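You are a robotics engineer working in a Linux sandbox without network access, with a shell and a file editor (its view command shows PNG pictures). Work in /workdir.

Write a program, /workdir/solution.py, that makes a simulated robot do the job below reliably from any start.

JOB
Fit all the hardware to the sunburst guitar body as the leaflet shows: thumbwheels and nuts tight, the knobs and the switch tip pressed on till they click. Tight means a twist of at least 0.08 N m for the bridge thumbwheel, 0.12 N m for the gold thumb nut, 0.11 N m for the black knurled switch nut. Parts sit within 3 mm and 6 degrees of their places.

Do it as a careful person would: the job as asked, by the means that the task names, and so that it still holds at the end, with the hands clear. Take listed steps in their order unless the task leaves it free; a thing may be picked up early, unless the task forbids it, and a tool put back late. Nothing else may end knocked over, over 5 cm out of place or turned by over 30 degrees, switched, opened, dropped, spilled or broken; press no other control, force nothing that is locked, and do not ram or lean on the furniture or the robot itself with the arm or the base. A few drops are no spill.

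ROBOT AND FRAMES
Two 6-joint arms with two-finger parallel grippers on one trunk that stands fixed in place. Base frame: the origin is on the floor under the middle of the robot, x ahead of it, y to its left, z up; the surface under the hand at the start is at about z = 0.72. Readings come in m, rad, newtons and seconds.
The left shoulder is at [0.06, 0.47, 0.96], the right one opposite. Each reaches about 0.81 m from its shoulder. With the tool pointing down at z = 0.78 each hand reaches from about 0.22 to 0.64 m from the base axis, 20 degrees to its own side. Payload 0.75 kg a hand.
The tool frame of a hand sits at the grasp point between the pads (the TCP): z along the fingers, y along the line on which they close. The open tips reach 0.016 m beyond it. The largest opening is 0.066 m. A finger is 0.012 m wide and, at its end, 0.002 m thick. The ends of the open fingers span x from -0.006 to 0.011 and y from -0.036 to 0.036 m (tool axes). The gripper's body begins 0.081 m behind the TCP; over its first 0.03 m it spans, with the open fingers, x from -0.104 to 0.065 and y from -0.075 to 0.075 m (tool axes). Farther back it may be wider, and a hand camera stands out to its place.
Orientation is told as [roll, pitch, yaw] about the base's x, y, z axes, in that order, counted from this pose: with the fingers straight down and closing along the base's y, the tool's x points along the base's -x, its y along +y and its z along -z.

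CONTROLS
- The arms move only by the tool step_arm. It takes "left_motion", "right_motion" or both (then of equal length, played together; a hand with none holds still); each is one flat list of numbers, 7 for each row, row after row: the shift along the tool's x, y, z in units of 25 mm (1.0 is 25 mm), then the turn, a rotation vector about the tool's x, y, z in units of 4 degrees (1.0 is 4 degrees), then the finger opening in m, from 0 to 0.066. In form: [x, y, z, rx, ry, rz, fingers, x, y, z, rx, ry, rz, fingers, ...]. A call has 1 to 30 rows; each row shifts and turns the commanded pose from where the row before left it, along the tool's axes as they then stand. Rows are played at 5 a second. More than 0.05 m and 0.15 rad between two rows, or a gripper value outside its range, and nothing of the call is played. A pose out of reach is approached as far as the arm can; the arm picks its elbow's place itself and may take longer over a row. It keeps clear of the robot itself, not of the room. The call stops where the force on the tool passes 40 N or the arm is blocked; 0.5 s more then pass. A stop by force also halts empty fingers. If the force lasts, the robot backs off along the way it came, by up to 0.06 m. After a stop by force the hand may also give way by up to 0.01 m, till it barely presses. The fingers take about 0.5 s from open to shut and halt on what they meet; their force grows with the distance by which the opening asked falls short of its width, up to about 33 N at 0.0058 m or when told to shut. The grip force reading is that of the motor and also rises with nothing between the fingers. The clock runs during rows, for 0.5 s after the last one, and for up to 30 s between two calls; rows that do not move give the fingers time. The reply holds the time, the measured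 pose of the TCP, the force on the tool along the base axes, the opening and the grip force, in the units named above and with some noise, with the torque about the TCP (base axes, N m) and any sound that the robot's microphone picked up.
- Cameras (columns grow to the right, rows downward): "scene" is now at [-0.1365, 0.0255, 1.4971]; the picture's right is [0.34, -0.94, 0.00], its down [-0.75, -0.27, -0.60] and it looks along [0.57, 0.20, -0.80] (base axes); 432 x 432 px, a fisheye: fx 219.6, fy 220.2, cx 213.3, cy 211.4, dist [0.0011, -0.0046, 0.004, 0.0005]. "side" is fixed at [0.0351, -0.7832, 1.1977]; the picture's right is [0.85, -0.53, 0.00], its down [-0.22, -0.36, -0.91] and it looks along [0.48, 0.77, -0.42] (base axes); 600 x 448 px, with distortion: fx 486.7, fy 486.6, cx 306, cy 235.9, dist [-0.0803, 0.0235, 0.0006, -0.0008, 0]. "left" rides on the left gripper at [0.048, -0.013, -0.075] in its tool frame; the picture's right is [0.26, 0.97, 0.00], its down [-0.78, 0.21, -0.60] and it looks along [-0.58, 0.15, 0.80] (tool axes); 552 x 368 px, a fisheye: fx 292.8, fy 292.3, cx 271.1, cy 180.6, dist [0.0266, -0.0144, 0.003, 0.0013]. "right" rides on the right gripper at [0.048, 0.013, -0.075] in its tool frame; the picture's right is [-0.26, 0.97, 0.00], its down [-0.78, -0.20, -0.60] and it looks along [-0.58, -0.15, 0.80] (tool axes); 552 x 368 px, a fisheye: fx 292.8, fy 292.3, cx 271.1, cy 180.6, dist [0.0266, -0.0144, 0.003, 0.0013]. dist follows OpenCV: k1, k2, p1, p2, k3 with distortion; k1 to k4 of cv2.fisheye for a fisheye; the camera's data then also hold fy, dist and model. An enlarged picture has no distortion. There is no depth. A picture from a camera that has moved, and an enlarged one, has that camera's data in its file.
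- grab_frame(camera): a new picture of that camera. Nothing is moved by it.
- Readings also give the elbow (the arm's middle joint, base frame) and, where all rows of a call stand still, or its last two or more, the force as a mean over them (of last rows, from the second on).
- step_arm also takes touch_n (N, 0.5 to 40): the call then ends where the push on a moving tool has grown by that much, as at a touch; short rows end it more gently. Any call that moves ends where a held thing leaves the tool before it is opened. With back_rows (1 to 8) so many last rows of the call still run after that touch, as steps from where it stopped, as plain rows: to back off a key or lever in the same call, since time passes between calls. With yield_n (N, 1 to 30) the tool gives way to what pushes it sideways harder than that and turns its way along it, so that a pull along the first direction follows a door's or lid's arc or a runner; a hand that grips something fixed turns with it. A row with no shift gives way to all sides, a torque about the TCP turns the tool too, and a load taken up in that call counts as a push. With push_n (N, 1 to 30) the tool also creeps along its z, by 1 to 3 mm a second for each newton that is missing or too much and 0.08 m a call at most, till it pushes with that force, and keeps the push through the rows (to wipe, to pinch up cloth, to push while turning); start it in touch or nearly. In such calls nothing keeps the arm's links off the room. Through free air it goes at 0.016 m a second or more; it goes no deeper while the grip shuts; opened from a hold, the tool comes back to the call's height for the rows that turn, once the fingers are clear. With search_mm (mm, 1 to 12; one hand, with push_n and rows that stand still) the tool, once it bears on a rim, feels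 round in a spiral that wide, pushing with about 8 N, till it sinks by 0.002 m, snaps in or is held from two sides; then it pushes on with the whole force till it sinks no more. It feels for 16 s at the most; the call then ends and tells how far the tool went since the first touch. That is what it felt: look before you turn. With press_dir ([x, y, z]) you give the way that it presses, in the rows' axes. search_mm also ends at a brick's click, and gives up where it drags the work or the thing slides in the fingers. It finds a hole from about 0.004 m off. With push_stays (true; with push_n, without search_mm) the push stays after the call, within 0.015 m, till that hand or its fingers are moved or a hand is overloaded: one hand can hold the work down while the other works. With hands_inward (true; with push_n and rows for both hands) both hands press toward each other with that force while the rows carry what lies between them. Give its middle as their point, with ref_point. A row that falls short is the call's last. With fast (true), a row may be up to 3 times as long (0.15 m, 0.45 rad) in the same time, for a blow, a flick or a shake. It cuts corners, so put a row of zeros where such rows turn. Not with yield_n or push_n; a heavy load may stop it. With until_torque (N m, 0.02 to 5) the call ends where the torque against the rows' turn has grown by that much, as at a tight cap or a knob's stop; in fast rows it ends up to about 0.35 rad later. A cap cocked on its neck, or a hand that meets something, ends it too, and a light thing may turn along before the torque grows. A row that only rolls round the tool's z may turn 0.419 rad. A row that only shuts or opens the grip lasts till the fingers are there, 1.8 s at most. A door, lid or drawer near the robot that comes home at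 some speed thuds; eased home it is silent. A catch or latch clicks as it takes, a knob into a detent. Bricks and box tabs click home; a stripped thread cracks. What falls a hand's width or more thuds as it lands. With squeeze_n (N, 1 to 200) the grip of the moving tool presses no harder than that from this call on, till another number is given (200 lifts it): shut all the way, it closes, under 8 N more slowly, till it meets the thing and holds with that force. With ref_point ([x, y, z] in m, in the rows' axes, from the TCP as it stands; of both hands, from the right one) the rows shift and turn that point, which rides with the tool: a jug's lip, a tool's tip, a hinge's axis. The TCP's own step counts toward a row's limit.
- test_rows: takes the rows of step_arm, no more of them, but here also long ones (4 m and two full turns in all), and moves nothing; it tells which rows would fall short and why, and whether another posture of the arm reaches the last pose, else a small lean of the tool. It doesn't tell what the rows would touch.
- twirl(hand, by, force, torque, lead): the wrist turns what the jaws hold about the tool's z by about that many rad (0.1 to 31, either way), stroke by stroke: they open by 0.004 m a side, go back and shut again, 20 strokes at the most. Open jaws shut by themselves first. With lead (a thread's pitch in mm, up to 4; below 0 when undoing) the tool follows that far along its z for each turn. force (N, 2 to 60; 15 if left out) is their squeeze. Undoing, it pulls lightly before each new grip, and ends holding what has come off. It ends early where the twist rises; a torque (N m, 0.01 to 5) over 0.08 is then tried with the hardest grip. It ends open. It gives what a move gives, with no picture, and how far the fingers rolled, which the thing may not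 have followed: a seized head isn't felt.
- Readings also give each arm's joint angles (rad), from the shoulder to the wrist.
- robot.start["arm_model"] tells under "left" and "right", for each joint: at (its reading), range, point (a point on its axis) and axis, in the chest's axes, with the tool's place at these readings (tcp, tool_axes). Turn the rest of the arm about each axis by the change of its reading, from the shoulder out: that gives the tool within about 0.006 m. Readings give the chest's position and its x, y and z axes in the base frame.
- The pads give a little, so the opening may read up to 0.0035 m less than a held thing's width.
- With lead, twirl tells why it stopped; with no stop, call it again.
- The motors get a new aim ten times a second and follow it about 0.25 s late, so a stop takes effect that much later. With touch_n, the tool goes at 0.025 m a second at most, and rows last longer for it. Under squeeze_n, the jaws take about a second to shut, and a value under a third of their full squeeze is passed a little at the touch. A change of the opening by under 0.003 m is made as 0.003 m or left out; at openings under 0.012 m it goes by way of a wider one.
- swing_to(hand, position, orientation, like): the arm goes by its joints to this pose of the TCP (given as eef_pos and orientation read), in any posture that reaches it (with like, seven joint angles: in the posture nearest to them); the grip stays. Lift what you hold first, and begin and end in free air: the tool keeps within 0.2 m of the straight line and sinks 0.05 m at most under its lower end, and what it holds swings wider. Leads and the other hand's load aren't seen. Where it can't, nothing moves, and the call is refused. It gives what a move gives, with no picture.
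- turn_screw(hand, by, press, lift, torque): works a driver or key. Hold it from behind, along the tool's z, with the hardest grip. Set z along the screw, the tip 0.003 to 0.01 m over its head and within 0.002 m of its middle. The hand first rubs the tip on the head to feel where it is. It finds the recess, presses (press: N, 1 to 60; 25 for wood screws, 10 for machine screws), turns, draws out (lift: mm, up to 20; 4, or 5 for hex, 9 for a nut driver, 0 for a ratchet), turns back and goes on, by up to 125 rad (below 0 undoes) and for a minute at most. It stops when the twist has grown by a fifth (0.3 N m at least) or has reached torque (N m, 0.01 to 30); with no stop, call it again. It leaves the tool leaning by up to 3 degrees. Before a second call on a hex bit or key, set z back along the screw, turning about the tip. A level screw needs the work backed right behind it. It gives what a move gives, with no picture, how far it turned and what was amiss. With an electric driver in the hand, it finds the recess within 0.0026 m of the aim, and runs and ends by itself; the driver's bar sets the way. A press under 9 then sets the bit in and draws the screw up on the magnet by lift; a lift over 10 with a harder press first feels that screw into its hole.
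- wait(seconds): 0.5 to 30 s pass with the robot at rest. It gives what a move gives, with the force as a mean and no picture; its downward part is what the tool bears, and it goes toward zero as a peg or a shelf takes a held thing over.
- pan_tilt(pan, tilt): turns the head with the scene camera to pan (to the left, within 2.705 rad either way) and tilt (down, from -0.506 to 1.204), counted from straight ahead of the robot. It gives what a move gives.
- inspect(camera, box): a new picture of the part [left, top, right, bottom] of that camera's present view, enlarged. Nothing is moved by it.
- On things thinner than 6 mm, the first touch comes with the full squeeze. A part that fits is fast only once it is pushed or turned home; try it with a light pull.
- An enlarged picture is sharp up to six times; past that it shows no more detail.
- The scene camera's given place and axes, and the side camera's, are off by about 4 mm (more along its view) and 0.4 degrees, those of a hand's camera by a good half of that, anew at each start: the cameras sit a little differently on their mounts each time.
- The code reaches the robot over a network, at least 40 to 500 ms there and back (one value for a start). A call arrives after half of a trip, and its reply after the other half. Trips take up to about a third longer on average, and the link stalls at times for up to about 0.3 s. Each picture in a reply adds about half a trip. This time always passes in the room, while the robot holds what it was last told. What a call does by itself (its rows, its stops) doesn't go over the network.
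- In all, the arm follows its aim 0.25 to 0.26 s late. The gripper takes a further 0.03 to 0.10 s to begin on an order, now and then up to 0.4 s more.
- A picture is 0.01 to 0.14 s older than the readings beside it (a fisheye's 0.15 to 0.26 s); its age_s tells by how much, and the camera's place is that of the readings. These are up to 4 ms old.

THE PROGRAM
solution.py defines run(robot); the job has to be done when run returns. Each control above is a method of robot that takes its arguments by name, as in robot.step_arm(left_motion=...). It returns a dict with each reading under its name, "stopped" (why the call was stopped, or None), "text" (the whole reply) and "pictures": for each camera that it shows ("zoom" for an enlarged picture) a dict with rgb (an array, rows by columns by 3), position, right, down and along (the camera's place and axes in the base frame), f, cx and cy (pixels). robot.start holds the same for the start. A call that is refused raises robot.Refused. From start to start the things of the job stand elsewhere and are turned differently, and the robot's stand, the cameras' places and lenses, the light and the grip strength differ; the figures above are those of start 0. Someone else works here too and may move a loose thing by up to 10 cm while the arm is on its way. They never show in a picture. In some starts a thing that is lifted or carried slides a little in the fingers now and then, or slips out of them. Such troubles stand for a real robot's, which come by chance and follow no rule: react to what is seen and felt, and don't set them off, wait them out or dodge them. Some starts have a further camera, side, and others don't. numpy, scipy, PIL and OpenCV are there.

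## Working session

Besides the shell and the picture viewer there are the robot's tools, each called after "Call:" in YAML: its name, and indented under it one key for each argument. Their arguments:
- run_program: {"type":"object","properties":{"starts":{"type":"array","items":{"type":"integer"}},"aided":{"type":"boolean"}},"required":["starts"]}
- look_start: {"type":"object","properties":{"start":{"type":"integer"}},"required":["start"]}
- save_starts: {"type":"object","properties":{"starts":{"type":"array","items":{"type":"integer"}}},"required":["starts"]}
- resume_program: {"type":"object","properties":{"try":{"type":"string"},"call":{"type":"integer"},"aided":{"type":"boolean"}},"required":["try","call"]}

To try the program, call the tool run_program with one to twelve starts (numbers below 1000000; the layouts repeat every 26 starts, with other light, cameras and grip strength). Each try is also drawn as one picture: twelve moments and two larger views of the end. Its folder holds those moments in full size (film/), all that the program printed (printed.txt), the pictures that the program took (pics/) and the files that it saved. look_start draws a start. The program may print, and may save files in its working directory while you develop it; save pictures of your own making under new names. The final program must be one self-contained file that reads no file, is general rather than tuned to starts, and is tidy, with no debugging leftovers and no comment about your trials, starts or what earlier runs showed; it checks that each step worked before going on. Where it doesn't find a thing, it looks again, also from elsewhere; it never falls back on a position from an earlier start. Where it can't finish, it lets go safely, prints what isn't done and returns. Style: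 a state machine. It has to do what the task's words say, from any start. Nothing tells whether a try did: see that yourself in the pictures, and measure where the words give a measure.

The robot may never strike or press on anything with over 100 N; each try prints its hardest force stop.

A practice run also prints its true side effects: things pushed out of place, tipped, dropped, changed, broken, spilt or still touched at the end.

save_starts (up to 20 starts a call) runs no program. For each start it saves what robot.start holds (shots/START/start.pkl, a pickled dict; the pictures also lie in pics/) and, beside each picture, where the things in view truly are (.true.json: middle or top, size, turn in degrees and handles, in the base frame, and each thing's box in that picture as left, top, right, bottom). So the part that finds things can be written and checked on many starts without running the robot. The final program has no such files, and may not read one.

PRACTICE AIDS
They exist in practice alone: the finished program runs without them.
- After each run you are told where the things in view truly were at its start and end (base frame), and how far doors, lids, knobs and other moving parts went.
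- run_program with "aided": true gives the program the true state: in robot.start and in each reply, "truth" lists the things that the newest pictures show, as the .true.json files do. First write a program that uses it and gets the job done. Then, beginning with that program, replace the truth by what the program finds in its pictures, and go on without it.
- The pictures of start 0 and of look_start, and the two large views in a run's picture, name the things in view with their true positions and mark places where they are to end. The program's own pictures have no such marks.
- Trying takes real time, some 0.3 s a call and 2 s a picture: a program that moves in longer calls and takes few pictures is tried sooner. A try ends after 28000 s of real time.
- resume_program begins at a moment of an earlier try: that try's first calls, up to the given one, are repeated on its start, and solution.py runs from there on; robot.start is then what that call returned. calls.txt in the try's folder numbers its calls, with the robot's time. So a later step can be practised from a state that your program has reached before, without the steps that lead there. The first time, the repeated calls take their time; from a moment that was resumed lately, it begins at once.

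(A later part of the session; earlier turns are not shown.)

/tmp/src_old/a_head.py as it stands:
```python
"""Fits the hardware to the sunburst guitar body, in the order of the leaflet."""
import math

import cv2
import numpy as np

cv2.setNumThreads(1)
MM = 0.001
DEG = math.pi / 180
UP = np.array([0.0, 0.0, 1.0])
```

```bash
cd /workdir; ls; wc -l src/*.py dev/*.py; cat /tmp/x.py
```

```text
dev
pics
runs
shots
solution.py
src
start0
    11 src/a_head.py
   125 src/b_geometry.py
   178 src/c_shape.py
   268 src/d_models.py
   254 src/e_vision.py
   210 src/f_world.py
   123 src/g_arm.py
    71 src/i_survey.py
   168 src/j_plan.py
   106 src/k_handle.py
    45 src/y_debug.py
    95 dev/ba0.py
    30 dev/base0.py
    12 dev/build.py
    24 dev/cam.py
    37 dev/exp.py
    41 dev/exp2.py
    40 dev/kfit.py
    16 dev/kin.py
    18 dev/lag.py
    33 dev/lib.py
    13 dev/mont.py
    34 dev/shapefit.py
    84 dev/v0.py
  2036 total
def run(robot):
    n=experiment(); world,arms=setup(robot,('left',) if n==59 else ('right',) if n==10 else SIDES)
    def do(name,xy,final,entry,only=None,turn=0,plan=None):
        part=get(world,name); move=bring(world,arms,part,shift(xy[0]*MM,xy[1]*MM,(plan or final)*MM),only,turn)
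        if not move: return
        if turn:
            B=stroke_range(move.arm,Room(world,move.end[:3,3],part),move.end,move.grasp,part.kind.grip_width+8*MM); trace('RANGE',B[0]/DEG,B[-1]/DEG); move.end=pose(rot_z(B[0]),move.end[:3,3])
        a=insert(move,part,xy,entry,final)
        if turn: screw(move,part,*a,B,turn)
        leave(move.arm,part,*a); travel(move.arm,park_pose(move.arm))
    if n==7:
        do('thumbwheel',POSTS[0],4,21,'left',12,2); do('tailpiece',(0,149.2),3.5,22,'left'); do('thumb nut',STUDS[0],20,22,'left',14,15)
    if n==59:
        do('black pickup',(0,46.1),-13.5,0); do('copper coil',(0,0),-13.5,0); do('pickup ring',(0,46.1),0.5,12.7); do('coil cover',(0,0),0.5,12.4)
    if n==10:
        do('washer',SWITCH,3,9.1); do('switch nut',SWITCH,7,9.1,None,25,1.6)
```

```bash
cd /workdir; cat src/a_head.py src/b_geometry.py src/c_shape.py
```

```text
"""Fits the hardware to the sunburst guitar body, in the order of the leaflet."""
import functools
import math

import cv2
import numpy as np

cv2.setNumThreads(1)
MM = 0.001
DEG = math.pi / 180
UP = np.array([0.0, 0.0, 1.0])


# ---------------------------------------------------------------- geometry

def unit(v):
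    return v / (np.linalg.norm(v, axis=-1, keepdims=True) + 1e-12)


def dot(a, b):
    return (a * b).sum(-1)


def wrap(angle, period=2 * math.pi):
    return (angle + period / 2) % period - period / 2


def rot(vector):
    return cv2.Rodrigues(np.array(vector, float))[0]


def rot_y(angle):
    c, s = math.cos(angle), math.sin(angle)
    return np.array([[c, 0, s], [0, 1, 0], [-s, 0, c]])


def rot_z(angle):
    c, s = math.cos(angle), math.sin(angle)
    return np.array([[c, -s, 0], [s, c, 0], [0, 0, 1]])


def rotvec(R):
    v = np.array([R[2, 1] - R[1, 2], R[0, 2] - R[2, 0], R[1, 0] - R[0, 1]]) / 2
    s, c = math.sqrt(v @ v), (R[0, 0] + R[1, 1] + R[2, 2] - 1) / 2
    if c < -0.9:
        return cv2.Rodrigues(np.ascontiguousarray(R[:3, :3]))[0].ravel()
    return v * math.atan2(s, c) / s if s > 1e-12 else v


def pose(R=None, p=None):
    T = np.eye(4)
    if R is not None:
        T[:3, :3] = R
    if p is not None:
        T[:3, 3] = p
    return T


def shift(x=0.0, y=0.0, z=0.0):
    return pose(p=(x, y, z))


def inv(T):
    return pose(T[:3, :3].T, -T[:3, 3] @ T[:3, :3])


def carry(T, points):
    return points @ T[:3, :3].T + T[:3, 3]


def nudge(x):
    """The pose for a shift and a rotation vector."""
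    return pose(rot(x[3:]), x[:3])


def apart(a, b):
    """Shift and rotation vector from pose a to pose b, in the frame they are given in."""
    return np.r_[b[:3, 3] - a[:3, 3], rotvec(b[:3, :3] @ a[:3, :3].T)]


def between(a, b, share):
    d = apart(a, b) * share
    return pose(rot(d[3:]) @ a[:3, :3], a[:3, 3] + d[:3])


def heading(T):
    return math.atan2(T[1, 0] - T[0, 1], T[0, 0] + T[1, 1])


def lean(T):
    return math.acos(min(1.0, max(-1.0, T[2, 2])))


def spread(shifts, turns):
    """A covariance from the standard deviations of three shifts (mm) and three turns (degrees)."""
    return np.diag(np.r_[np.ones(3) * shifts * MM, np.ones(3) * turns * DEG] ** 2)


class Chain:
    """Closed-form kinematics of one arm: waist, shoulder, elbow and a three-axis wrist."""

    def __init__(self, model, chest):
        joints = [0, 1, 3, 4, 5, 6]
        points = np.array(model["point"])[joints] + chest
        self.shoulder = points[1]
        self.upper = np.linalg.norm(points[2] - points[1])
        self.fore = np.linalg.norm(points[4] - points[2])
        self.hand = np.linalg.norm(np.array(model["tcp"]) + chest - points[4])
        self.kink = math.atan2(0.05955, 0.3)
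        self.range = np.array(model["range"])[joints]

    def forward(self, q):
        waist, a, b = rot_z(q[0]), q[1] + self.kink, q[1] + q[2]
        wrist = waist @ (self.upper * math.sin(a) + self.fore * math.sin(b), 0,
                         self.upper * math.cos(a) + self.fore * math.cos(b))
        R = waist @ rot_y(b) @ rot_z(q[3]) @ rot_y(q[4]) @ rot_z(q[5])
        return pose(R, self.shoulder + wrist + self.hand * R[:, 2])

    def stretch(self, T):
        """Distance from the shoulder to the wrist for a pose of the tool."""
        return np.linalg.norm(T[:3, 3] - self.hand * T[:3, 2] - self.shoulder)

    def inverse(self, T):
        """Joint angles for a pose of the tool; beyond its reach the arm is stretched."""
        x, y, z = T[:3, 3] - self.hand * T[:3, 2] - self.shoulder
        out, waist = math.hypot(x, y), math.atan2(y, x)
        cosine = (out * out + z * z - self.upper ** 2 - self.fore ** 2) / (2 * self.upper * self.fore)
        bend = math.acos(min(0.9999, max(-1.0, cosine)))
        a = math.atan2(out, z) - math.atan2(self.fore * math.sin(bend), self.upper + self.fore * math.cos(bend))
        M = (rot_z(waist) @ rot_y(a + bend)).T @ T[:3, :3]
        return np.array([waist, a - self.kink, bend + self.kink, math.atan2(M[1, 2], M[0, 2]),
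                         lean(M), math.atan2(M[2, 1], -M[2, 0])])

    def jacobian(self, q):
        here = self.forward(q)
        return np.array([apart(here, self.forward(q + e)) for e in np.eye(6) * 1e-5]).T / 1e-5


# ---------------------------------------------------------------- shapes

def box_core(half_x, half_y, at=(0, 0)):
    half = np.maximum((half_x, half_y), 0.001)
    return np.array([(1, -1), (1, 1), (-1, 1), (-1, -1)]) * half + at


def polygon_core(radius, sides, at=(0, 0), turn=0.0):
    a = turn + np.arange(sides) * 2 * math.pi / sides
    return np.c_[np.cos(a), np.sin(a)] * radius + at


def side_normals(core):
    side = unit(np.roll(core, -1, 0) - core)
    return np.c_[side[:, 1], -side[:, 0]]


def outline(core, corner, step):
    """Points, outward normals and lengths along a convex polygon that is grown by a radius."""
    normals, rows = side_normals(core), []
    for before, normal, a, b in zip(np.roll(normals, 1, 0), normals, core, np.roll(core, -1, 0)):
        first = math.atan2(before[1], before[0])
        sweep = wrap(math.atan2(normal[1], normal[0]) - first)
        if corner > 0.6:
            count = max(round(corner * sweep / step), round(sweep / 0.4), 1)
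            for angle in first + (np.arange(count) + 0.5) / count * sweep:
                n = np.array([math.cos(angle), math.sin(angle)])
                rows.append(np.r_[a + corner * n, n, corner * sweep / count])
        length = np.linalg.norm(b - a)
        count = round(length / step)
        rows += [np.r_[a + (b - a) * (i + 0.5) / count + corner * normal, normal, length / count]
                 for i in range(count)]
    return np.array(rows)


class Shape:
    """A rigid thing: the edges that pictures show, convex solids, and coloured patches.

    It is described in mm and kept in m. An edge sample holds its point, tangent, the normals of the
    faces on both sides, the radius that rounds it, its length, and the colour step across it if known.
    """

    def __init__(self, step=1.0):
        self.step = step
        self.edges = np.zeros((0, 17))
        self.patches = np.zeros((0, 8))
        self.solids = []

    def add_edges(self, points, tangents, a, b, radius, length, contrast):
        rows = np.zeros((len(points), 17))
        rows[:, 0:3], rows[:, 3:6], rows[:, 6:9], rows[:, 9:12] = points * MM, tangents, a, b
        rows[:, 12], rows[:, 13], rows[:, 14:] = radius * MM, length * MM, contrast
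        self.edges = np.vstack([self.edges, rows])

    def line(self, start, end, a, b, radius=0.0, contrast=0.0):
        start, end = np.array(start, float), np.array(end, float)
        length = np.linalg.norm(end - start)
        count = max(1, round(length / self.step))
        points = start + (end - start) * (np.arange(count)[:, None] + 0.5) / count
        self.add_edges(points, unit(end - start), unit(np.array(a, float)), unit(np.array(b, float)),
                       radius, length / count, contrast)

    def rim(self, path, z, facing=1, radius=0.0, flat=False, contrast=0.0):
        """A level edge along an outline: of an upper (1) or lower (-1) face, or drawn flat on it."""
        out = np.c_[path[:, 2:4], np.zeros(len(path))]
        points = np.c_[path[:, :2], np.full(len(path), z - facing * radius)] - radius * out
        self.add_edges(points, np.cross(out, UP), facing * UP, facing * UP if flat else out,
                       radius, path[:, 4], contrast)

    def mark(self, core, corner, z, contrast=0.0, facing=1):
        self.rim(outline(core, corner, self.step), z, facing, flat=True, contrast=contrast)

    def circle(self, radius, z, at=(0, 0), contrast=0.0, facing=1):
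        self.mark(box_core(0, 0, at), radius, z, contrast, facing)

    def solid(self, core, corner, low, high):
        normals = side_normals(core)
        if corner > 0.6:
            normals = polygon_core(1, 16 if corner > 4 else 8)
        reach = (core @ normals.T).max(0) + corner * math.cos(math.pi / len(normals))
        planes = np.vstack([np.c_[normals, np.zeros(len(normals)), reach], (0, 0, 1, high), (0, 0, -1, -low)])
        self.solids.append(planes * (1, 1, 1, MM))

    def paint(self, points, normals, area, colour):
        rows = np.zeros((len(points), 8))
        rows[:, :3], rows[:, 3:6], rows[:, 6], rows[:, 7] = points * MM, normals, area * MM ** 2, colour
        self.patches = np.vstack([self.patches, rows])

    def paint_level(self, core, corner, z, colour, hole=None, facing=1):
        """Patches on a level face, without those in a hole given as core and corner."""
        pitch = 1.6 * self.step
        low, high = core.min(0) - corner, core.max(0) + corner
        count = np.maximum(np.round((high - low) / pitch), 1)
        cell = (high - low) / count
        grid = low + (np.indices(count.astype(int)).reshape(2, -1).T + 0.5) * cell
        keep = self.covers(core, corner, grid)
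        if hole:
            keep &= ~self.covers(*hole, grid)
        self.paint(np.c_[grid[keep], np.full(keep.sum(), z)], facing * UP, cell.prod(), colour)

    @staticmethod
    def covers(core, corner, points):
        normals = np.vstack([side_normals(core), polygon_core(1, 16)])
        return (points @ normals.T < (core @ normals.T).max(0) + corner).all(1)

    def prism(self, core, corner, low, high, side=None, top=None, rounding=0.0, chamfer=0.0, foot=True, hole=None):
        """An upright prism with the colours of its side and top; its upper rim is rounded or chamfered."""
        path, shoulder = outline(core, corner, self.step), high - rounding - chamfer
        if chamfer:
            for size, z, upper in ((corner, shoulder, False), (corner - chamfer, high, True)):
                bevel = outline(core, size, self.step)
                out = np.c_[bevel[:, 2:4], np.zeros(len(bevel))]
                self.add_edges(np.c_[bevel[:, :2], np.full(len(bevel), z)], np.cross(out, UP), unit(out + UP),
                               UP if upper else out, 0, bevel[:, 4], 0)
        else:
            self.rim(path, high, 1, rounding)
        if foot:
            self.rim(path, low, -1)
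        normals = np.c_[side_normals(core), np.zeros(len(core))]
        for point, a, b in zip(core, np.roll(normals, 1, 0), normals):
            if shoulder - low > 1.2:
                self.line((*point, low), (*point, shoulder), a, b, corner)
        self.solid(core, corner, low, shoulder)
        if shoulder < high - 0.5:
            self.solid(core, corner - chamfer - 0.35 * rounding, shoulder, high - 0.3 * rounding)
        if side is not None:
            path = outline(core, corner, 1.6 * self.step)
            count = max(1, round((high - low) / (1.6 * self.step)))
            for z in low + (np.arange(count) + 0.5) / count * (high - low - 0.4 * rounding):
                self.paint(np.c_[path[:, :2], np.full(len(path), z)], np.c_[path[:, 2:4], 0 * path[:, 0]],
                           path[:, 4] * (high - low) / count, side)
        if top is not None:
            self.paint_level(core, corner - 0.4 * rounding, high, top, hole)

    def cylinder(self, radius, low, high, side=None, top=None, at=(0, 0), **options):
        self.prism(box_core(0, 0, at), radius, low, high, side, top, **options)

    def block(self, half_x, half_y, corner, low, high, side=None, top=None, at=(0, 0), **options):
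        self.prism(box_core(half_x - corner, half_y - corner, at), corner, low, high, side, top, **options)


class Solids:
    """Convex solids gathered in one frame, to test points and lines of sight against."""

    def __init__(self):
        self.planes, self.starts = np.zeros((0, 4)), []

    def add(self, solids, T, margin=0.0):
        for planes in solids:
            normals = planes[:, :3] @ T[:3, :3].T
            self.starts.append(len(self.planes))
            self.planes = np.vstack([self.planes, np.c_[normals, planes[:, 3] + normals @ T[:3, 3] + margin]])
        return self

    def joined(self, other):
        both = Solids()
        both.planes = np.vstack([self.planes, other.planes])
        both.starts = self.starts + [start + len(self.planes) for start in other.starts]
        return both

    def distance(self, points):
        """A lower bound of each point's distance from the solids, negative inside them."""
        if not self.starts:
            return np.ones(len(points))
        return np.maximum.reduceat(points @ self.planes[:, :3].T - self.planes[:, 3], self.starts, 1).min(1)

    def hide(self, points):
        """Which points are hidden from the origin."""
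        if not self.starts or not len(points):
            return np.zeros(len(points), bool)
        planes = self.planes.astype(np.float32)
        along = points.astype(np.float32) @ planes[:, :3].T
        cut = planes[:, 3] / np.where(along == 0, 1e-12, along)
        enter = np.maximum.reduceat(np.where(along < 0, cut, 0), self.starts, 1)
        leave = np.minimum.reduceat(np.where(along >= 0, cut, 1), self.starts, 1)
        return (enter < np.minimum(leave, 1 - 0.3 * MM / np.linalg.norm(points, axis=1)[:, None])).any(1)
```

```bash
cd /workdir; cat src/d_models.py src/e_vision.py
```

```text
# ---------------------------------------------------------------- models (mm)

WOOD, FELT, LACQUER, DARK, CREAM, GOLD, STEEL, AMBER, WHITE, COPPER = range(10)
COLOURS = {WOOD: ((0.33, 0.78, 0.05), (0.2, 0.3, 0.5)), FELT: ((0.05, 0.05, -0.2), (0.2, 0.3, 0.5)),
           LACQUER: ((1.25, 0.8, -0.1), (0.45, 0.7, 0.5)), DARK: ((0.1, 0.1, -0.35), (0.2, 0.35, 0.2)),
           CREAM: ((0.1, 0.4, 0.17), (0.12, 0.2, 0.12)), GOLD: ((0.5, 1.8, -0.1), (0.3, 0.5, 0.3)),
           STEEL: ((0.1, 0.15, -0.05), (0.15, 0.25, 0.3)), AMBER: ((0.8, 1.7, 0), (0.25, 0.4, 0.3)),
           WHITE: ((0.12, 0.22, 0.15), (0.12, 0.18, 0.15)), COPPER: ((1.1, 1.1, -0.2), (0.3, 0.4, 0.3))}


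def colour_likeness(f, colour):
    mean, width = COLOURS[colour]
    off = (f - np.float32(mean)) / np.float32(width)
    return np.exp(-0.5 * dot(off, off)) - 0.3


BOARD_HALF, MAT_HALF, BOARD_THICK, MAT_THICK = (175, 450), (165, 235), 9, 2
BODY_TOP, BODY_OFFSET = 44.7, (0, 6)
BODY_OUTLINE = np.array([
    (-59.7, 222.6), (-77.0, 218.1), (-94.1, 212.6), (-110.1, 204.3), (-125.2, 194.2), (-138.5, 181.7),
    (-149.7, 167.3), (-157.8, 150.9), (-163.1, 133.5), (-165.0, 115.5), (-163.9, 97.1), (-160.3, 78.9),
    (-154.0, 61.4), (-146.8, 44.1), (-138.2, 27.6), (-129.6, 11.7), (-120.6, -4.6), (-110.0, -19.4),
    (-105.7, -37.5), (-111.1, -55.5), (-117.4, -72.9), (-120.2, -91.4), (-126.9, -108.5), (-135.3, -125.5),
    (-134.5, -144.5), (-130.6, -163.3), (-119.0, -178.4), (-103.1, -189.3), (-81.6, -186.4), (-69.4, -169.2),
    (-61.8, -151.3), (-55.2, -136.4), (-43.7, -128.7), (-28.5, -141.0), (-9.4, -146.0), (9.0, -145.3),
    (27.0, -145.8), (45.1, -143.0), (59.7, -150.3), (69.7, -166.8), (75.2, -184.5), (79.4, -201.9),
    (83.9, -219.5), (90.0, -235.3), (110.5, -245.8), (127.5, -230.2), (135.6, -211.6), (139.6, -192.9),
    (140.9, -174.1), (140.0, -155.3), (137.1, -136.9), (132.0, -119.1), (125.4, -101.8), (119.0, -84.7),
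    (113.4, -67.1), (110.6, -49.2), (112.7, -32.0), (117.9, -15.5), (125.4, 0.5), (133.9, 16.6),
    (142.5, 33.0), (150.5, 50.0), (157.5, 67.6), (162.6, 86.0), (165.6, 104.9), (166.1, 124.1),
    (163.8, 143.0), (156.8, 161.9), (140.4, 170.0), (124.7, 165.6), (106.0, 161.7), (86.3, 164.8),
    (69.9, 174.6), (55.9, 186.8), (42.6, 199.2), (28.2, 211.1), (11.9, 219.9), (-5.7, 224.1),
    (-23.8, 225.7), (-41.9, 224.7)])
CAVITIES = ((0, 46.1, 35.5, 19.45), (0, 0, 33.3, 8.1), (0, -46.1, 35.5, 19.45), (0, -106.4, 25, 30))
JACK_HOLE = (-88.7, 186.3)
POSTS = ((-37.1, 102.0), (37.1, 102.0))
STUDS = ((-41.1, 149.2), (41.1, 149.2))
POTS = ((-88.1, 48.0), (-92.3, 118.8), (-133.5, 75.3), (-131.7, 145.9))
SWITCH = (86.2, -90.9)
ROUND = box_core(0, 0)


def hull_core(points):
    hull = cv2.approxPolyDP(cv2.convexHull(np.float32(points)), 3.0, True)[:, 0].astype(float)
    return hull if cv2.contourArea(np.float32(hull), True) > 0 else hull[::-1]


def depth_in_body(points):
    return np.array([cv2.pointPolygonTest(np.float32(BODY_OUTLINE), (float(x), float(y)), True) for x, y in points])


def board_shape():
    """The work board with its mat; the origin is the middle of the board's top."""
    shape = Shape(step=6.0)
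    shape.mark(box_core(*BOARD_HALF), 0, 0, contrast=(0, 0.3, 1))
    shape.mark(box_core(*MAT_HALF), 0, MAT_THICK, contrast=(0, -0.3, -1))
    shape.edges[:, 14:] *= -1
    shape.solid(box_core(*BOARD_HALF), 0, -BOARD_THICK, 0)
    grid = np.mgrid[-160:161:32, -430:431:22].reshape(2, -1).T.astype(float)
    for colour, where in ((WOOD, abs(grid[:, 1]) > MAT_HALF[1] + 8), (FELT, abs(grid[:, 1]) < MAT_HALF[1] - 8)):
        shape.paint(np.c_[grid[where], np.full(where.sum(), 2)], UP, 32 * 22, colour)
    return shape


def body_shape():
    """The bare guitar body; the origin is the middle of the narrow cavity, on the top."""
    shape = Shape(step=2.5)
    ring = BODY_OUTLINE
    for _ in range(2):
        middle = (9 * (ring + np.roll(ring, -1, 0)) - np.roll(ring, 1, 0) - np.roll(ring, -2, 0)) / 16
        ring = np.stack([ring, middle], 1).reshape(-1, 2)
    along = np.roll(ring, -1, 0) - np.roll(ring, 1, 0)
    shape.rim(np.c_[ring, unit(along)[:, ::-1] * (1, -1), np.linalg.norm(along, axis=1) / 2], 0, 1, 6.0,
              contrast=(-0.3, 0, 1))
    for x, y, half_x, half_y in CAVITIES:
        shape.mark(box_core(half_x, half_y, (x, y)), 0, 0, contrast=(1, 0.3, 0))
    shape.circle(7.25, 0, JACK_HOLE, contrast=(0.5, 0.3, 1))
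    grid = np.mgrid[-160:161:20, -240:221:20].reshape(2, -1).T.astype(float)
    grid = grid[(depth_in_body(grid) > 22) & ((abs(grid[:, 0]) > 40) | (grid[:, 1] > 70))]
    shape.paint(np.c_[grid, np.zeros(len(grid))], UP, 400, LACQUER)
    return shape


def body_solids():
    shape = Shape()
    for spans in (((0, 17), (72, 80)), ((56, 73), (16, 17)), ((16, 38), (54, 57)), ((37, 55),)):
        shape.solid(hull_core(np.vstack([BODY_OUTLINE[a:b] for a, b in spans])), 0, MAT_THICK - BODY_TOP, -0.5)
    return shape.solids


def fittings_shape():
    """What stands on the bare body: posts, studs, pot shafts and the switch."""
    shape = Shape(step=1.0)
    for at in POSTS:
        shape.cylinder(4.5, 0, 1.8, at=at)
        shape.cylinder(2.5, 1.8, 8.1, at=at, foot=False)
        shape.cylinder(2.0, 8.1, 21.1, at=at, chamfer=0.8, foot=False)
    for at in STUDS:
        shape.cylinder(6.95, 0, 2.7, at=at)
        shape.cylinder(3.0, 2.7, 22.1, at=at, chamfer=1.0, foot=False)
    for at in POTS:
        shape.prism(polygon_core(6.6, 6, at), 0, 0, 1.4)
        shape.cylinder(3.0, 1.4, 13.2, at=at, chamfer=0.7, foot=False)
    shape.cylinder(5.5, 0, 9.1, at=SWITCH, chamfer=1.0)
    shape.cylinder(2.0, 9.1, 23.1, at=SWITCH, chamfer=0.8, foot=False)
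    return shape


def ring_nut_shape(radius, height, bore, side, top):
    shape = Shape(0.8)
    shape.cylinder(radius, 0, height, side, top, hole=(ROUND, bore))
    shape.circle(bore, height)
    return shape


def cap_nut_shape():
    shape = Shape(0.8)
    shape.cylinder(7.87, 0, 9, GOLD)
    shape.cylinder(7.4, 9, 10.2, GOLD, GOLD, foot=False)
    shape.circle(3.3, 0, facing=-1)
    return shape


def tip_shape():
    shape = Shape(0.7)
    shape.cylinder(5, 0, 17, CREAM, CREAM, rounding=4.7)
    return shape


def knob_shape(colour):
    shape = Shape(1.0)
    shape.cylinder(11.9, 0, 15.2, colour, colour, rounding=2.9, hole=(ROUND, 6))
    shape.circle(6, 15.3)
    shape.paint_level(ROUND, 6, 15.3, GOLD)
    shape.paint_level(ROUND, 11.9, 0, colour, facing=-1)
    return shape


def jack_shape():
    shape = Shape(1.0)
    shape.cylinder(7, 0, 18)
    shape.cylinder(11, 18, 20, None, STEEL)
    shape.cylinder(7.5, 20, 28, None, STEEL, foot=False)
    shape.circle(3.1, 28.2)
    return shape


def bridge_shape():
    shape = Shape(1.4)
    shape.block(45, 7, 5.2, 0.9, 10.2, None, STEEL, chamfer=0.8)
    for end in (-1, 1):
        shape.circle(2.4, 10.2, (end * 37, 0))
    for i in range(6):
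        shape.block(3.8, 2.35, 0.5, 10.2, 14, GOLD, GOLD, ((i - 2.5) * 10.4, 0), rounding=0.5, foot=False)
    return shape


def tailpiece_shape():
    shape = Shape(1.6)
    shape.block(52, 9.5, 7.2, 2, 12, GOLD, GOLD, chamfer=2)
    for end in (-1, 1):
        shape.circle(3.4, 12, (end * 41, 0))
    return shape


def ring_shape():
    shape = Shape(1.6)
    shape.block(44.3, 23.4, 0.6, 0, 8.3, CREAM, CREAM, rounding=0.5, hole=(box_core(35.9, 19.8), 0))
    shape.mark(box_core(34.4, 18.3), 1.5, 8.3)
    shape.solids = []
    for side in (-1, 1):
        shape.solid(box_core(44.3, 1.8, (0, side * 21.6)), 0, 0, 8.3)
        shape.solid(box_core(4.2, 23.4, (side * 40.1, 0)), 0, 0, 8.3)
        for end in (-1, 1):
            shape.circle(1.7, 8.6, (end * 40.1, side * 18))
    return shape


def twin_shape(colour):
    shape = Shape(1.8)
    shape.block(34.7, 18.3, 0.6, 0, 12.3, rounding=0.8)
    for side in (-1, 1):
        shape.block(35, 9.5, 9.2, 12.3, 26.7, colour, colour, (0, side * 9.5), chamfer=0.6)
        for i in range(6):
            shape.circle(2.3, 27, ((i - 2.5) * 10, side * 9.5))
    return shape


def coil_shape():
    shape = Shape(1.5)
    shape.block(33, 7.8, 0.4, 0, 1.5, rounding=0.3)
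    shape.block(32, 7.6, 7.3, 1.5, 24.2, COPPER)
    shape.block(33, 7.8, 0.4, 24.2, 26, None, DARK, rounding=0.3)
    for i in range(6):
        shape.circle(2.25, 26.4, ((i - 2.5) * 10, 0))
    return shape


def cover_shape():
    shape = Shape(1.5)
    shape.block(35.8, 10.65, 3.3, 0, 13.7, WHITE, WHITE, rounding=0.4)
    return shape


# Sections of a finger: z, then its extent in x, and in y from the tip's inner face.
FINGER = ((16.0, -1.8, 8.2, -0.07, 1.6), (-24.0, -16.0, 16.0, 3.9, 19.7), (-42.0, -23.0, 30.0, 5.7, 27.0))


@functools.lru_cache(maxsize=80)
def fingers_shape(gap):
    """Both fingers in the tool's axes, their tips a gap apart."""
    shape = Shape(step=1.0)
    for side in (1, -1):
        tip, root, base = ((np.array([(low, inner, z), (high, inner, z), (high, outer, z), (low, outer, z)])
                            + (0, gap / 2, 0)) * (1, side, 1) for z, low, high, inner, outer in FINGER)
        for near, far in ((tip, root), (root, base), (base, base - (0, 0, 39))):
            normals = unit(np.cross(np.roll(near, -1, 0) - near, near - far)) * side
            shape.solids.append(np.vstack([np.c_[normals, dot(normals, near)], (0, 0, 1, near[0, 2]),
                                           (0, 0, -1, -far[0, 2])]) * (1, 1, 1, MM))
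            for i in range(4 if near is tip else 0):
                shape.line(tip[i], root[i], normals[i - 1], normals[i], contrast=(0, 0, 1))
                shape.line(tip[i], tip[(i + 1) % 4], normals[i], UP, contrast=(0, 0, 1))
    return shape


class Kind:
    """A kind of part: its size, and from what height up and across what width the fingers take it."""

    def __init__(self, name, shape, half_x, half_y, height, grip_low, grip_width=None, count=1):
        self.name, self.shape, self.count = name, shape, count
        self.round = half_x == half_y
        self.half, self.height = np.array([half_x, half_y]) * MM, height * MM
        self.grip_low, self.grip_width = grip_low * MM, (grip_width or 2 * half_y) * MM
        self.middle = np.array([0, 0, self.height / 2])
        self.radius = math.hypot(half_x, height / 2) * MM
        bounds = Shape()
        bounds.solid(*((ROUND, half_x + 0.1) if self.round else (box_core(half_x, half_y), 0)), 0, height)
        self.hull = bounds.solids[0]
        rim = polygon_core(half_x, 12) if self.round else box_core(half_x, half_y)
        self.corners = np.vstack([np.c_[rim, np.full(len(rim), z)] for z in (0, height)]) * MM


KINDS = {kind.name: kind for kind in (
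    Kind("pickup ring", ring_shape(), 44.3, 23.4, 8.3, 1.8, count=2),
    Kind("cream pickup", twin_shape(CREAM), 35, 19, 26.7, 19.5),
    Kind("black pickup", twin_shape(DARK), 35, 19, 26.7, 19.5),
    Kind("tailpiece", tailpiece_shape(), 52, 9.5, 12, 2.5),
    Kind("coil cover", cover_shape(), 35.8, 10.65, 13.7, 4),
    Kind("copper coil", coil_shape(), 33, 7.8, 26, 19),
    Kind("bridge", bridge_shape(), 45, 7, 14, 2),
    Kind("washer", ring_nut_shape(17, 1.6, 5.9, CREAM, CREAM), 17, 17, 1.6, -1.2),
    Kind("black knob", knob_shape(DARK), 11.9, 11.9, 15.2, 3, count=2),
    Kind("amber knob", knob_shape(AMBER), 11.9, 11.9, 15.2, 3, count=2),
    Kind("jack", jack_shape(), 11, 11, 28, 21.2, 15),
    Kind("thumb nut", cap_nut_shape(), 7.9, 7.9, 12, 2, count=2),
    Kind("switch nut", ring_nut_shape(8.15, 6, 5.8, DARK, DARK), 8.15, 8.15, 6, 1.3),
    Kind("thumbwheel", ring_nut_shape(9.05, 6.1, 2.8, None, STEEL), 9.05, 9.05, 6.1, 1.3, count=2),
    Kind("switch tip", tip_shape(), 5, 5, 17, 3))}


class Part:
    """A piece of hardware. Its pose is kept in the frame of what bears it: board, body or a hand."""

    def __init__(self, kind, parent, local):
        self.kind, self.parent, self.local = kind, parent, local
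        self.known, self.fitted = True, False


# ---------------------------------------------------------------- vision

def features(rgb):
    """Redness, yellowness and brightness, scaled so that steps in each count about alike."""
    total = rgb.sum(-1) + 30
    return np.stack([3 * (rgb[..., 0] - rgb[..., 1]) / total, 6 * (rgb[..., 1] - rgb[..., 2]) / total,
                     0.35 * np.log(total / 400)], -1)


def sample(image, uv, border=cv2.BORDER_CONSTANT):
    grid = np.ascontiguousarray(uv.reshape(len(uv), -1, 2), np.float32)
    values = cv2.remap(image, grid, None, cv2.INTER_LINEAR, borderMode=border)
    return values.reshape(uv.shape[:-1] + image.shape[2:])


class View:
    """A picture with its lens, and the camera's pose as the robot reads it."""

    def __init__(self, picture, camera, balance=1.0):
        self.camera = camera
        self.rgb = picture["rgb"]
        self.smooth = cv2.GaussianBlur(self.rgb.astype(np.float32) * np.float32(balance), (0, 0), 0.8)
        self.size = np.array(self.rgb.shape[1::-1])
        self.focus = np.array([picture["f"], picture.get("fy", picture["f"])], np.float32)
        self.centre = np.array([picture["cx"], picture["cy"]], np.float32)
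        self.fisheye = [float(k) for k in picture["dist"]] if picture.get("model") == "fisheye" else None
        u, _, v = np.linalg.svd(np.array([picture["right"], picture["down"], picture["along"]]).T)
        self.read = pose(u @ v, picture["position"])
        self.joints, self.gap = None, 0.0
        self.maps = {}

    def bend(self, angle):
        k, square = self.fisheye, angle * angle
        return 1 + square * (k[0] + square * (k[1] + square * (k[2] + square * k[3])))

    def project(self, points):
        if self.fisheye:
            off = np.hypot(points[..., 0], points[..., 1]) + 1e-9
            angle = np.arctan2(off, points[..., 2])
            scale = angle * self.bend(np.minimum(angle, 1.5)) / off
        else:
            scale = 1 / np.maximum(points[..., 2], 1e-4)
        return points[..., :2] * scale[..., None] * self.focus + self.centre

    def rays(self, uv):
        xy = (uv - self.centre) / self.focus
        if not self.fisheye:
            return unit(np.concatenate([xy, np.ones(xy.shape[:-1] + (1,))], -1))
        angle = off = np.linalg.norm(xy, axis=-1, keepdims=True) + 1e-9
        for _ in range(5):
            angle = off / self.bend(angle)
        return np.concatenate([xy * np.sin(angle) / off, np.cos(angle)], -1)

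    def inside(self, uv, margin=3):
        return ((uv > margin) & (uv < self.size - 1 - margin)).all(-1)

    def pixel_map(self, kind, level):
        """Halved level times: the direction of edges as a doubled angle, or the likeness to a colour."""
        if (kind, level) not in self.maps:
            if level and kind != "features":
                found = cv2.pyrDown(self.pixel_map(kind, level - 1))
            elif kind == "features":
                found = features(self.smooth)
            elif kind == "edges":
                f = cv2.GaussianBlur(self.pixel_map("features", 0), (0, 0), 1.0)
                gx, gy = cv2.Sobel(f, -1, 1, 0, scale=0.5), cv2.Sobel(f, -1, 0, 1, scale=0.5)
                xx, xy, yy = dot(gx, gx), dot(gx, gy), dot(gy, gy)
                found = np.stack([xx - yy, 2 * xy], -1) / (xx + yy + 0.13 ** 2)[..., None]
            else:
                found = colour_likeness(self.pixel_map("features", 0), kind)
            self.maps[kind, level] = found.astype(np.float32)
        return self.maps[kind, level]

    def look_up(self, kind, level, uv):
        return sample(self.pixel_map(kind, level), uv / 2 ** level)


class Sight:
    """A shape in a view. place(x) is its pose in the camera's frame for the state x."""

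    def __init__(self, view, shape, place, screens=None, slack=0.08 * MM):
        self.view, self.shape, self.place, self.slack = view, shape, place, slack
        self.screens = screens or Solids()
        self.match = self.length = 0.0

    def motion(self, x, active):
        """How the shape moves in the camera's frame with each entry of the state."""
        back, D = inv(self.place(x)), np.zeros((6, len(x)))
        for i in active:
            moved = self.place(x + 1e-6 * (np.arange(len(x)) == i)) @ back
            D[:, i] = np.r_[moved[:3, 3], rotvec(moved)] / 1e-6
        return D

    def shown(self, T, points, margin):
        keep = np.flatnonzero(self.view.inside(self.view.project(points), margin))
        return keep[~Solids().add(self.shape.solids, T, -0.15 * MM).joined(self.screens).hide(points[keep])]

    def edges(self, T, margin=3):
        """Visible edge samples: points, pixels, normals and lengths in the picture, colour steps."""
        edges, R = self.shape.edges, T[:3, :3]
        points = carry(T, edges[:, :3])
        tangent, a, b = (edges[:, i:i + 3] @ R.T for i in (3, 6, 9))
        ray, radius = unit(points), edges[:, 12]
        face_a, face_b = dot(a, ray), dot(b, ray)
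        across = np.cross(ray, tangent)
        length = edges[:, 13] * np.linalg.norm(across, axis=1)
        silhouette = face_a * face_b < 0
        across = unit(across) * np.where(silhouette & (dot(across, a + b) > 0), 1, -1)[:, None]
        crease = (np.maximum(face_a, face_b) < -0.1) & (radius < 0.7 * MM)
        crease &= ~edges[:, 14:].any(1) | (face_a == face_b)
        out = np.where(crease[:, None], unit(a + b), across)
        bulge = 1 + 0.5 * radius ** 2 / dot(points, points)
        points = points + out * (radius * bulge)[:, None]
        keep = np.flatnonzero(crease | silhouette)
        keep = keep[self.shown(T, points[keep], margin)]
        points, across = points[keep], across[keep]
        self.kept = keep  #D
        uv = self.view.project(points)
        along = (self.view.project(points + 1e-5 * np.cross(ray[keep], across)) - uv) / 1e-5
        normal = unit(np.c_[along[:, 1], -along[:, 0]])
        return points, uv, normal, length[keep] * np.linalg.norm(along, axis=1), edges[keep, 14:]

    def patches(self, T, margin=3):
        """Visible patches: points, areas in square pixels, colours."""
        patches = self.shape.patches
        points = carry(T, patches[:, :3])
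        facing = -dot(patches[:, 3:6] @ T[:3, :3].T, unit(points))
        keep = np.flatnonzero(facing > 0.05)
        keep = keep[self.shown(T, points[keep], margin)]
        area = patches[:, 6] * facing * self.view.focus[0] ** 2 / dot(points, points)
        return points[keep], area[keep], patches[keep, 7].astype(int)

    def measure(self, x, reach):
        """Finds the colour steps within reach of each edge sample, along its normal."""
        points, uv, normal, length, contrast = self.edges(self.place(x))
        self.length, self.match = length.sum(), 0.0
        if len(points) < 4:
            return False
        here = dot(uv, normal)
        slope = np.stack([dot(self.view.project(points + e), normal) - here for e in np.eye(3) * 1e-6], 1) / 1e-6
        self.rows, self.pivot = np.hstack([slope, np.cross(points, slope)]), points.mean(0)
        self.noise = np.hypot(0.5, self.slack * np.linalg.norm(slope, axis=1))
        self.share, self.lengths = np.minimum(length / 5, 1), length
        steps = np.arange(-reach - 3, reach + 3.1, 0.75)
        sideways = np.c_[-normal[:, 1], normal[:, 0]] * np.clip(length / 3, 0.7, 2.5)[:, None]
        line = uv[:, None] + steps[:, None] * normal[:, None]
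        profile = sum(sample(self.view.smooth, line + k * sideways[:, None], cv2.BORDER_REPLICATE)
                      for k in (-1, 0, 1)) / 3
        f = features(profile)
        change = f[:, 4:] - f[:, :-4]
        strength = np.where(contrast.any(1)[:, None], dot(change, unit(contrast)[:, None]),
                            np.linalg.norm(change, axis=-1))
        peak = np.zeros_like(strength)
        peak[:, 2:-2] = np.where((strength[:, 2:-2] >= strength[:, 1:-3]) & (strength[:, 2:-2] > strength[:, 3:-1]),
                                 strength[:, 2:-2], 0)
        best = np.argsort(-peak, axis=1)[:, :4]
        index = np.arange(len(points))[:, None]
        found = np.maximum(peak[index, best] - 0.03, 0)
        self.strength = found ** 2 / (found ** 2 + 0.08 ** 2)
        middle = np.clip(best, 2, peak.shape[1] - 3) + 2
        window = middle[..., None] + np.arange(-2, 3)
        jump = profile[index, middle + 2] - profile[index, middle - 2]
        rise = dot(profile[index[..., None], window + 1] - profile[index[..., None], window - 1], jump[:, :, None])
        rise = np.maximum(rise - 0.4 * rise.max(-1, keepdims=True), 0) + 1e-9
        self.offsets = dot(rise, steps[window]) / rise.sum(-1)
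        self.drawn = uv, normal  #D
        return True

    def evidence(self, twist, width):
        """Information and pull on the shape's twist, from the steps near where the edges are expected."""
        miss = self.offsets - (self.rows @ twist)[:, None]
        sigma = np.hypot(width, self.noise)
        weight = self.strength * np.exp(-0.5 * (miss / sigma[:, None]) ** 2)
        total = weight.sum(1)
        target = dot(weight, self.offsets) / (total + 1e-9)
        weighted = self.rows.T * (self.share * total / (total + 0.25) / (self.noise ** 2 + 0.25 * width ** 2))
        self.hits = (self.strength * np.exp(-0.5 * (miss / (1.3 * self.noise[:, None])) ** 2)).max(1)
        self.match = self.hits @ self.lengths / self.length
        about = np.eye(6)
        about[:3, 3:] = np.cross(np.eye(3), self.pivot)
        floor = about @ spread(0.5 * self.slack / MM, 0.02) @ about.T
        information = weighted @ self.rows
        damp = np.linalg.inv(np.eye(6) + information @ floor)
        return damp @ information, damp @ weighted @ target


def refine(sights, mean, cov, start=None, reaches=(7, 4)):
    """Updates a Gaussian state so that the sights' edges lie on the steps in their pictures."""
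    x, identity = (mean if start is None else start).copy(), np.eye(len(mean))
    motions = [sight.motion(x, np.flatnonzero(np.diag(cov))) for sight in sights]
    gain = identity
    for reach in reaches:
        seen = [(sight, D) for sight, D in zip(sights, motions) if sight.measure(x, reach)]
        step = np.zeros(len(x))
        for width in reach * np.array([0.5, 0.35, 0.22, 0.12, 0.06]):
            information, pull = 0 * identity, np.zeros(len(x))
            for sight, D in seen:
                H, g = sight.evidence(D @ step, width)
                information, pull = information + D.T @ H @ D, pull + D.T @ g
            gain = np.linalg.inv(identity + cov @ information)
            step = gain @ (cov @ pull + mean - x)
        x += step
    cov = gain @ cov
    return x, (cov + cov.T) / 2


def twisted(points, twists):
    """The points under each of many twists about the origin."""
    angle = np.linalg.norm(twists[:, 3:], axis=1)[:, None, None] + 1e-9
    K = np.cross(np.eye(3), twists[:, None, 3:]) / angle
    R = np.eye(3) + np.sin(angle) * K + (1 - np.cos(angle)) * K @ K
    return points.astype(np.float32) @ R.transpose(0, 2, 1).astype(np.float32) + twists[:, None, :3].astype(np.float32)


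def search(sight, mean, cov, colour=1.0, tries=250):
    """Searches a Gaussian state, coarse to fine, for the place where a shape's edges and colours fit."""
    view, T = sight.view, sight.place(mean)
    points, uv, normal, length, _ = sight.edges(T, margin=-40)
    if len(points) < 4:
        return mean
    thin = slice(None, None, 1 + len(points) // 220)
    points, normal, length = points[thin], normal[thin], length[thin]
    doubled = np.c_[normal[:, 0] ** 2 - normal[:, 1] ** 2, 2 * normal.prod(1)] * (length / length.sum())[:, None]
    spots, area, colours = sight.patches(T, margin=-40)
    thin = slice(None, None, 1 + len(spots) // 200)
    spots, area, colours = spots[thin], area[thin] / (area[thin].sum() + 1e-9), colours[thin]
    pivot, D = points.mean(0), sight.motion(mean, np.flatnonzero(np.diag(cov)))
    D[:3] += np.cross(D[3:].T, pivot).T
    values, vectors = np.linalg.eigh(D @ cov @ D.T)
    live = values > 1e-11
    basis, back = vectors[:, live] * np.sqrt(values[live]), vectors[:, live] / np.sqrt(values[live])
    cloud = np.vstack([points, spots]) - pivot
    random = np.random.default_rng(1)
    centre, root = np.zeros(live.sum()), np.eye(live.sum())
    for turn in range(9):
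        draws = centre + random.standard_normal((tries * (3 if turn == 0 else 1), len(centre))) @ root.T
        draws[0] = centre
        moved = twisted(cloud, draws @ basis.T) + pivot.astype(np.float32)
        uv = view.project(moved)
        scatter = np.median(np.linalg.norm(uv[1:40, ::5] - uv[0, ::5], axis=-1))
        level = int(np.clip(math.log2(max(scatter, 1e-3) / 4), 0, 3))
        score = dot(view.look_up("edges", level, uv[:, :len(points)]), doubled).sum(1) * 1.5 ** level
        for kind in np.unique(colours) if colour else ():
            these = np.flatnonzero(colours == kind)
            score += colour * view.look_up(kind, level, uv[:, len(points) + these]) @ area[these]
        score -= 0.004 * dot(draws, draws)
        elite = draws[np.argsort(-score)[:tries // 10]]
        centre = elite[:6].mean(0)
        root = np.linalg.cholesky(0.8 * (elite - centre).T @ (elite - centre) / len(elite) + 0.2 * root @ root.T)
        if scatter < 2.5:
            break
    return mean + cov @ D.T @ back @ centre
```

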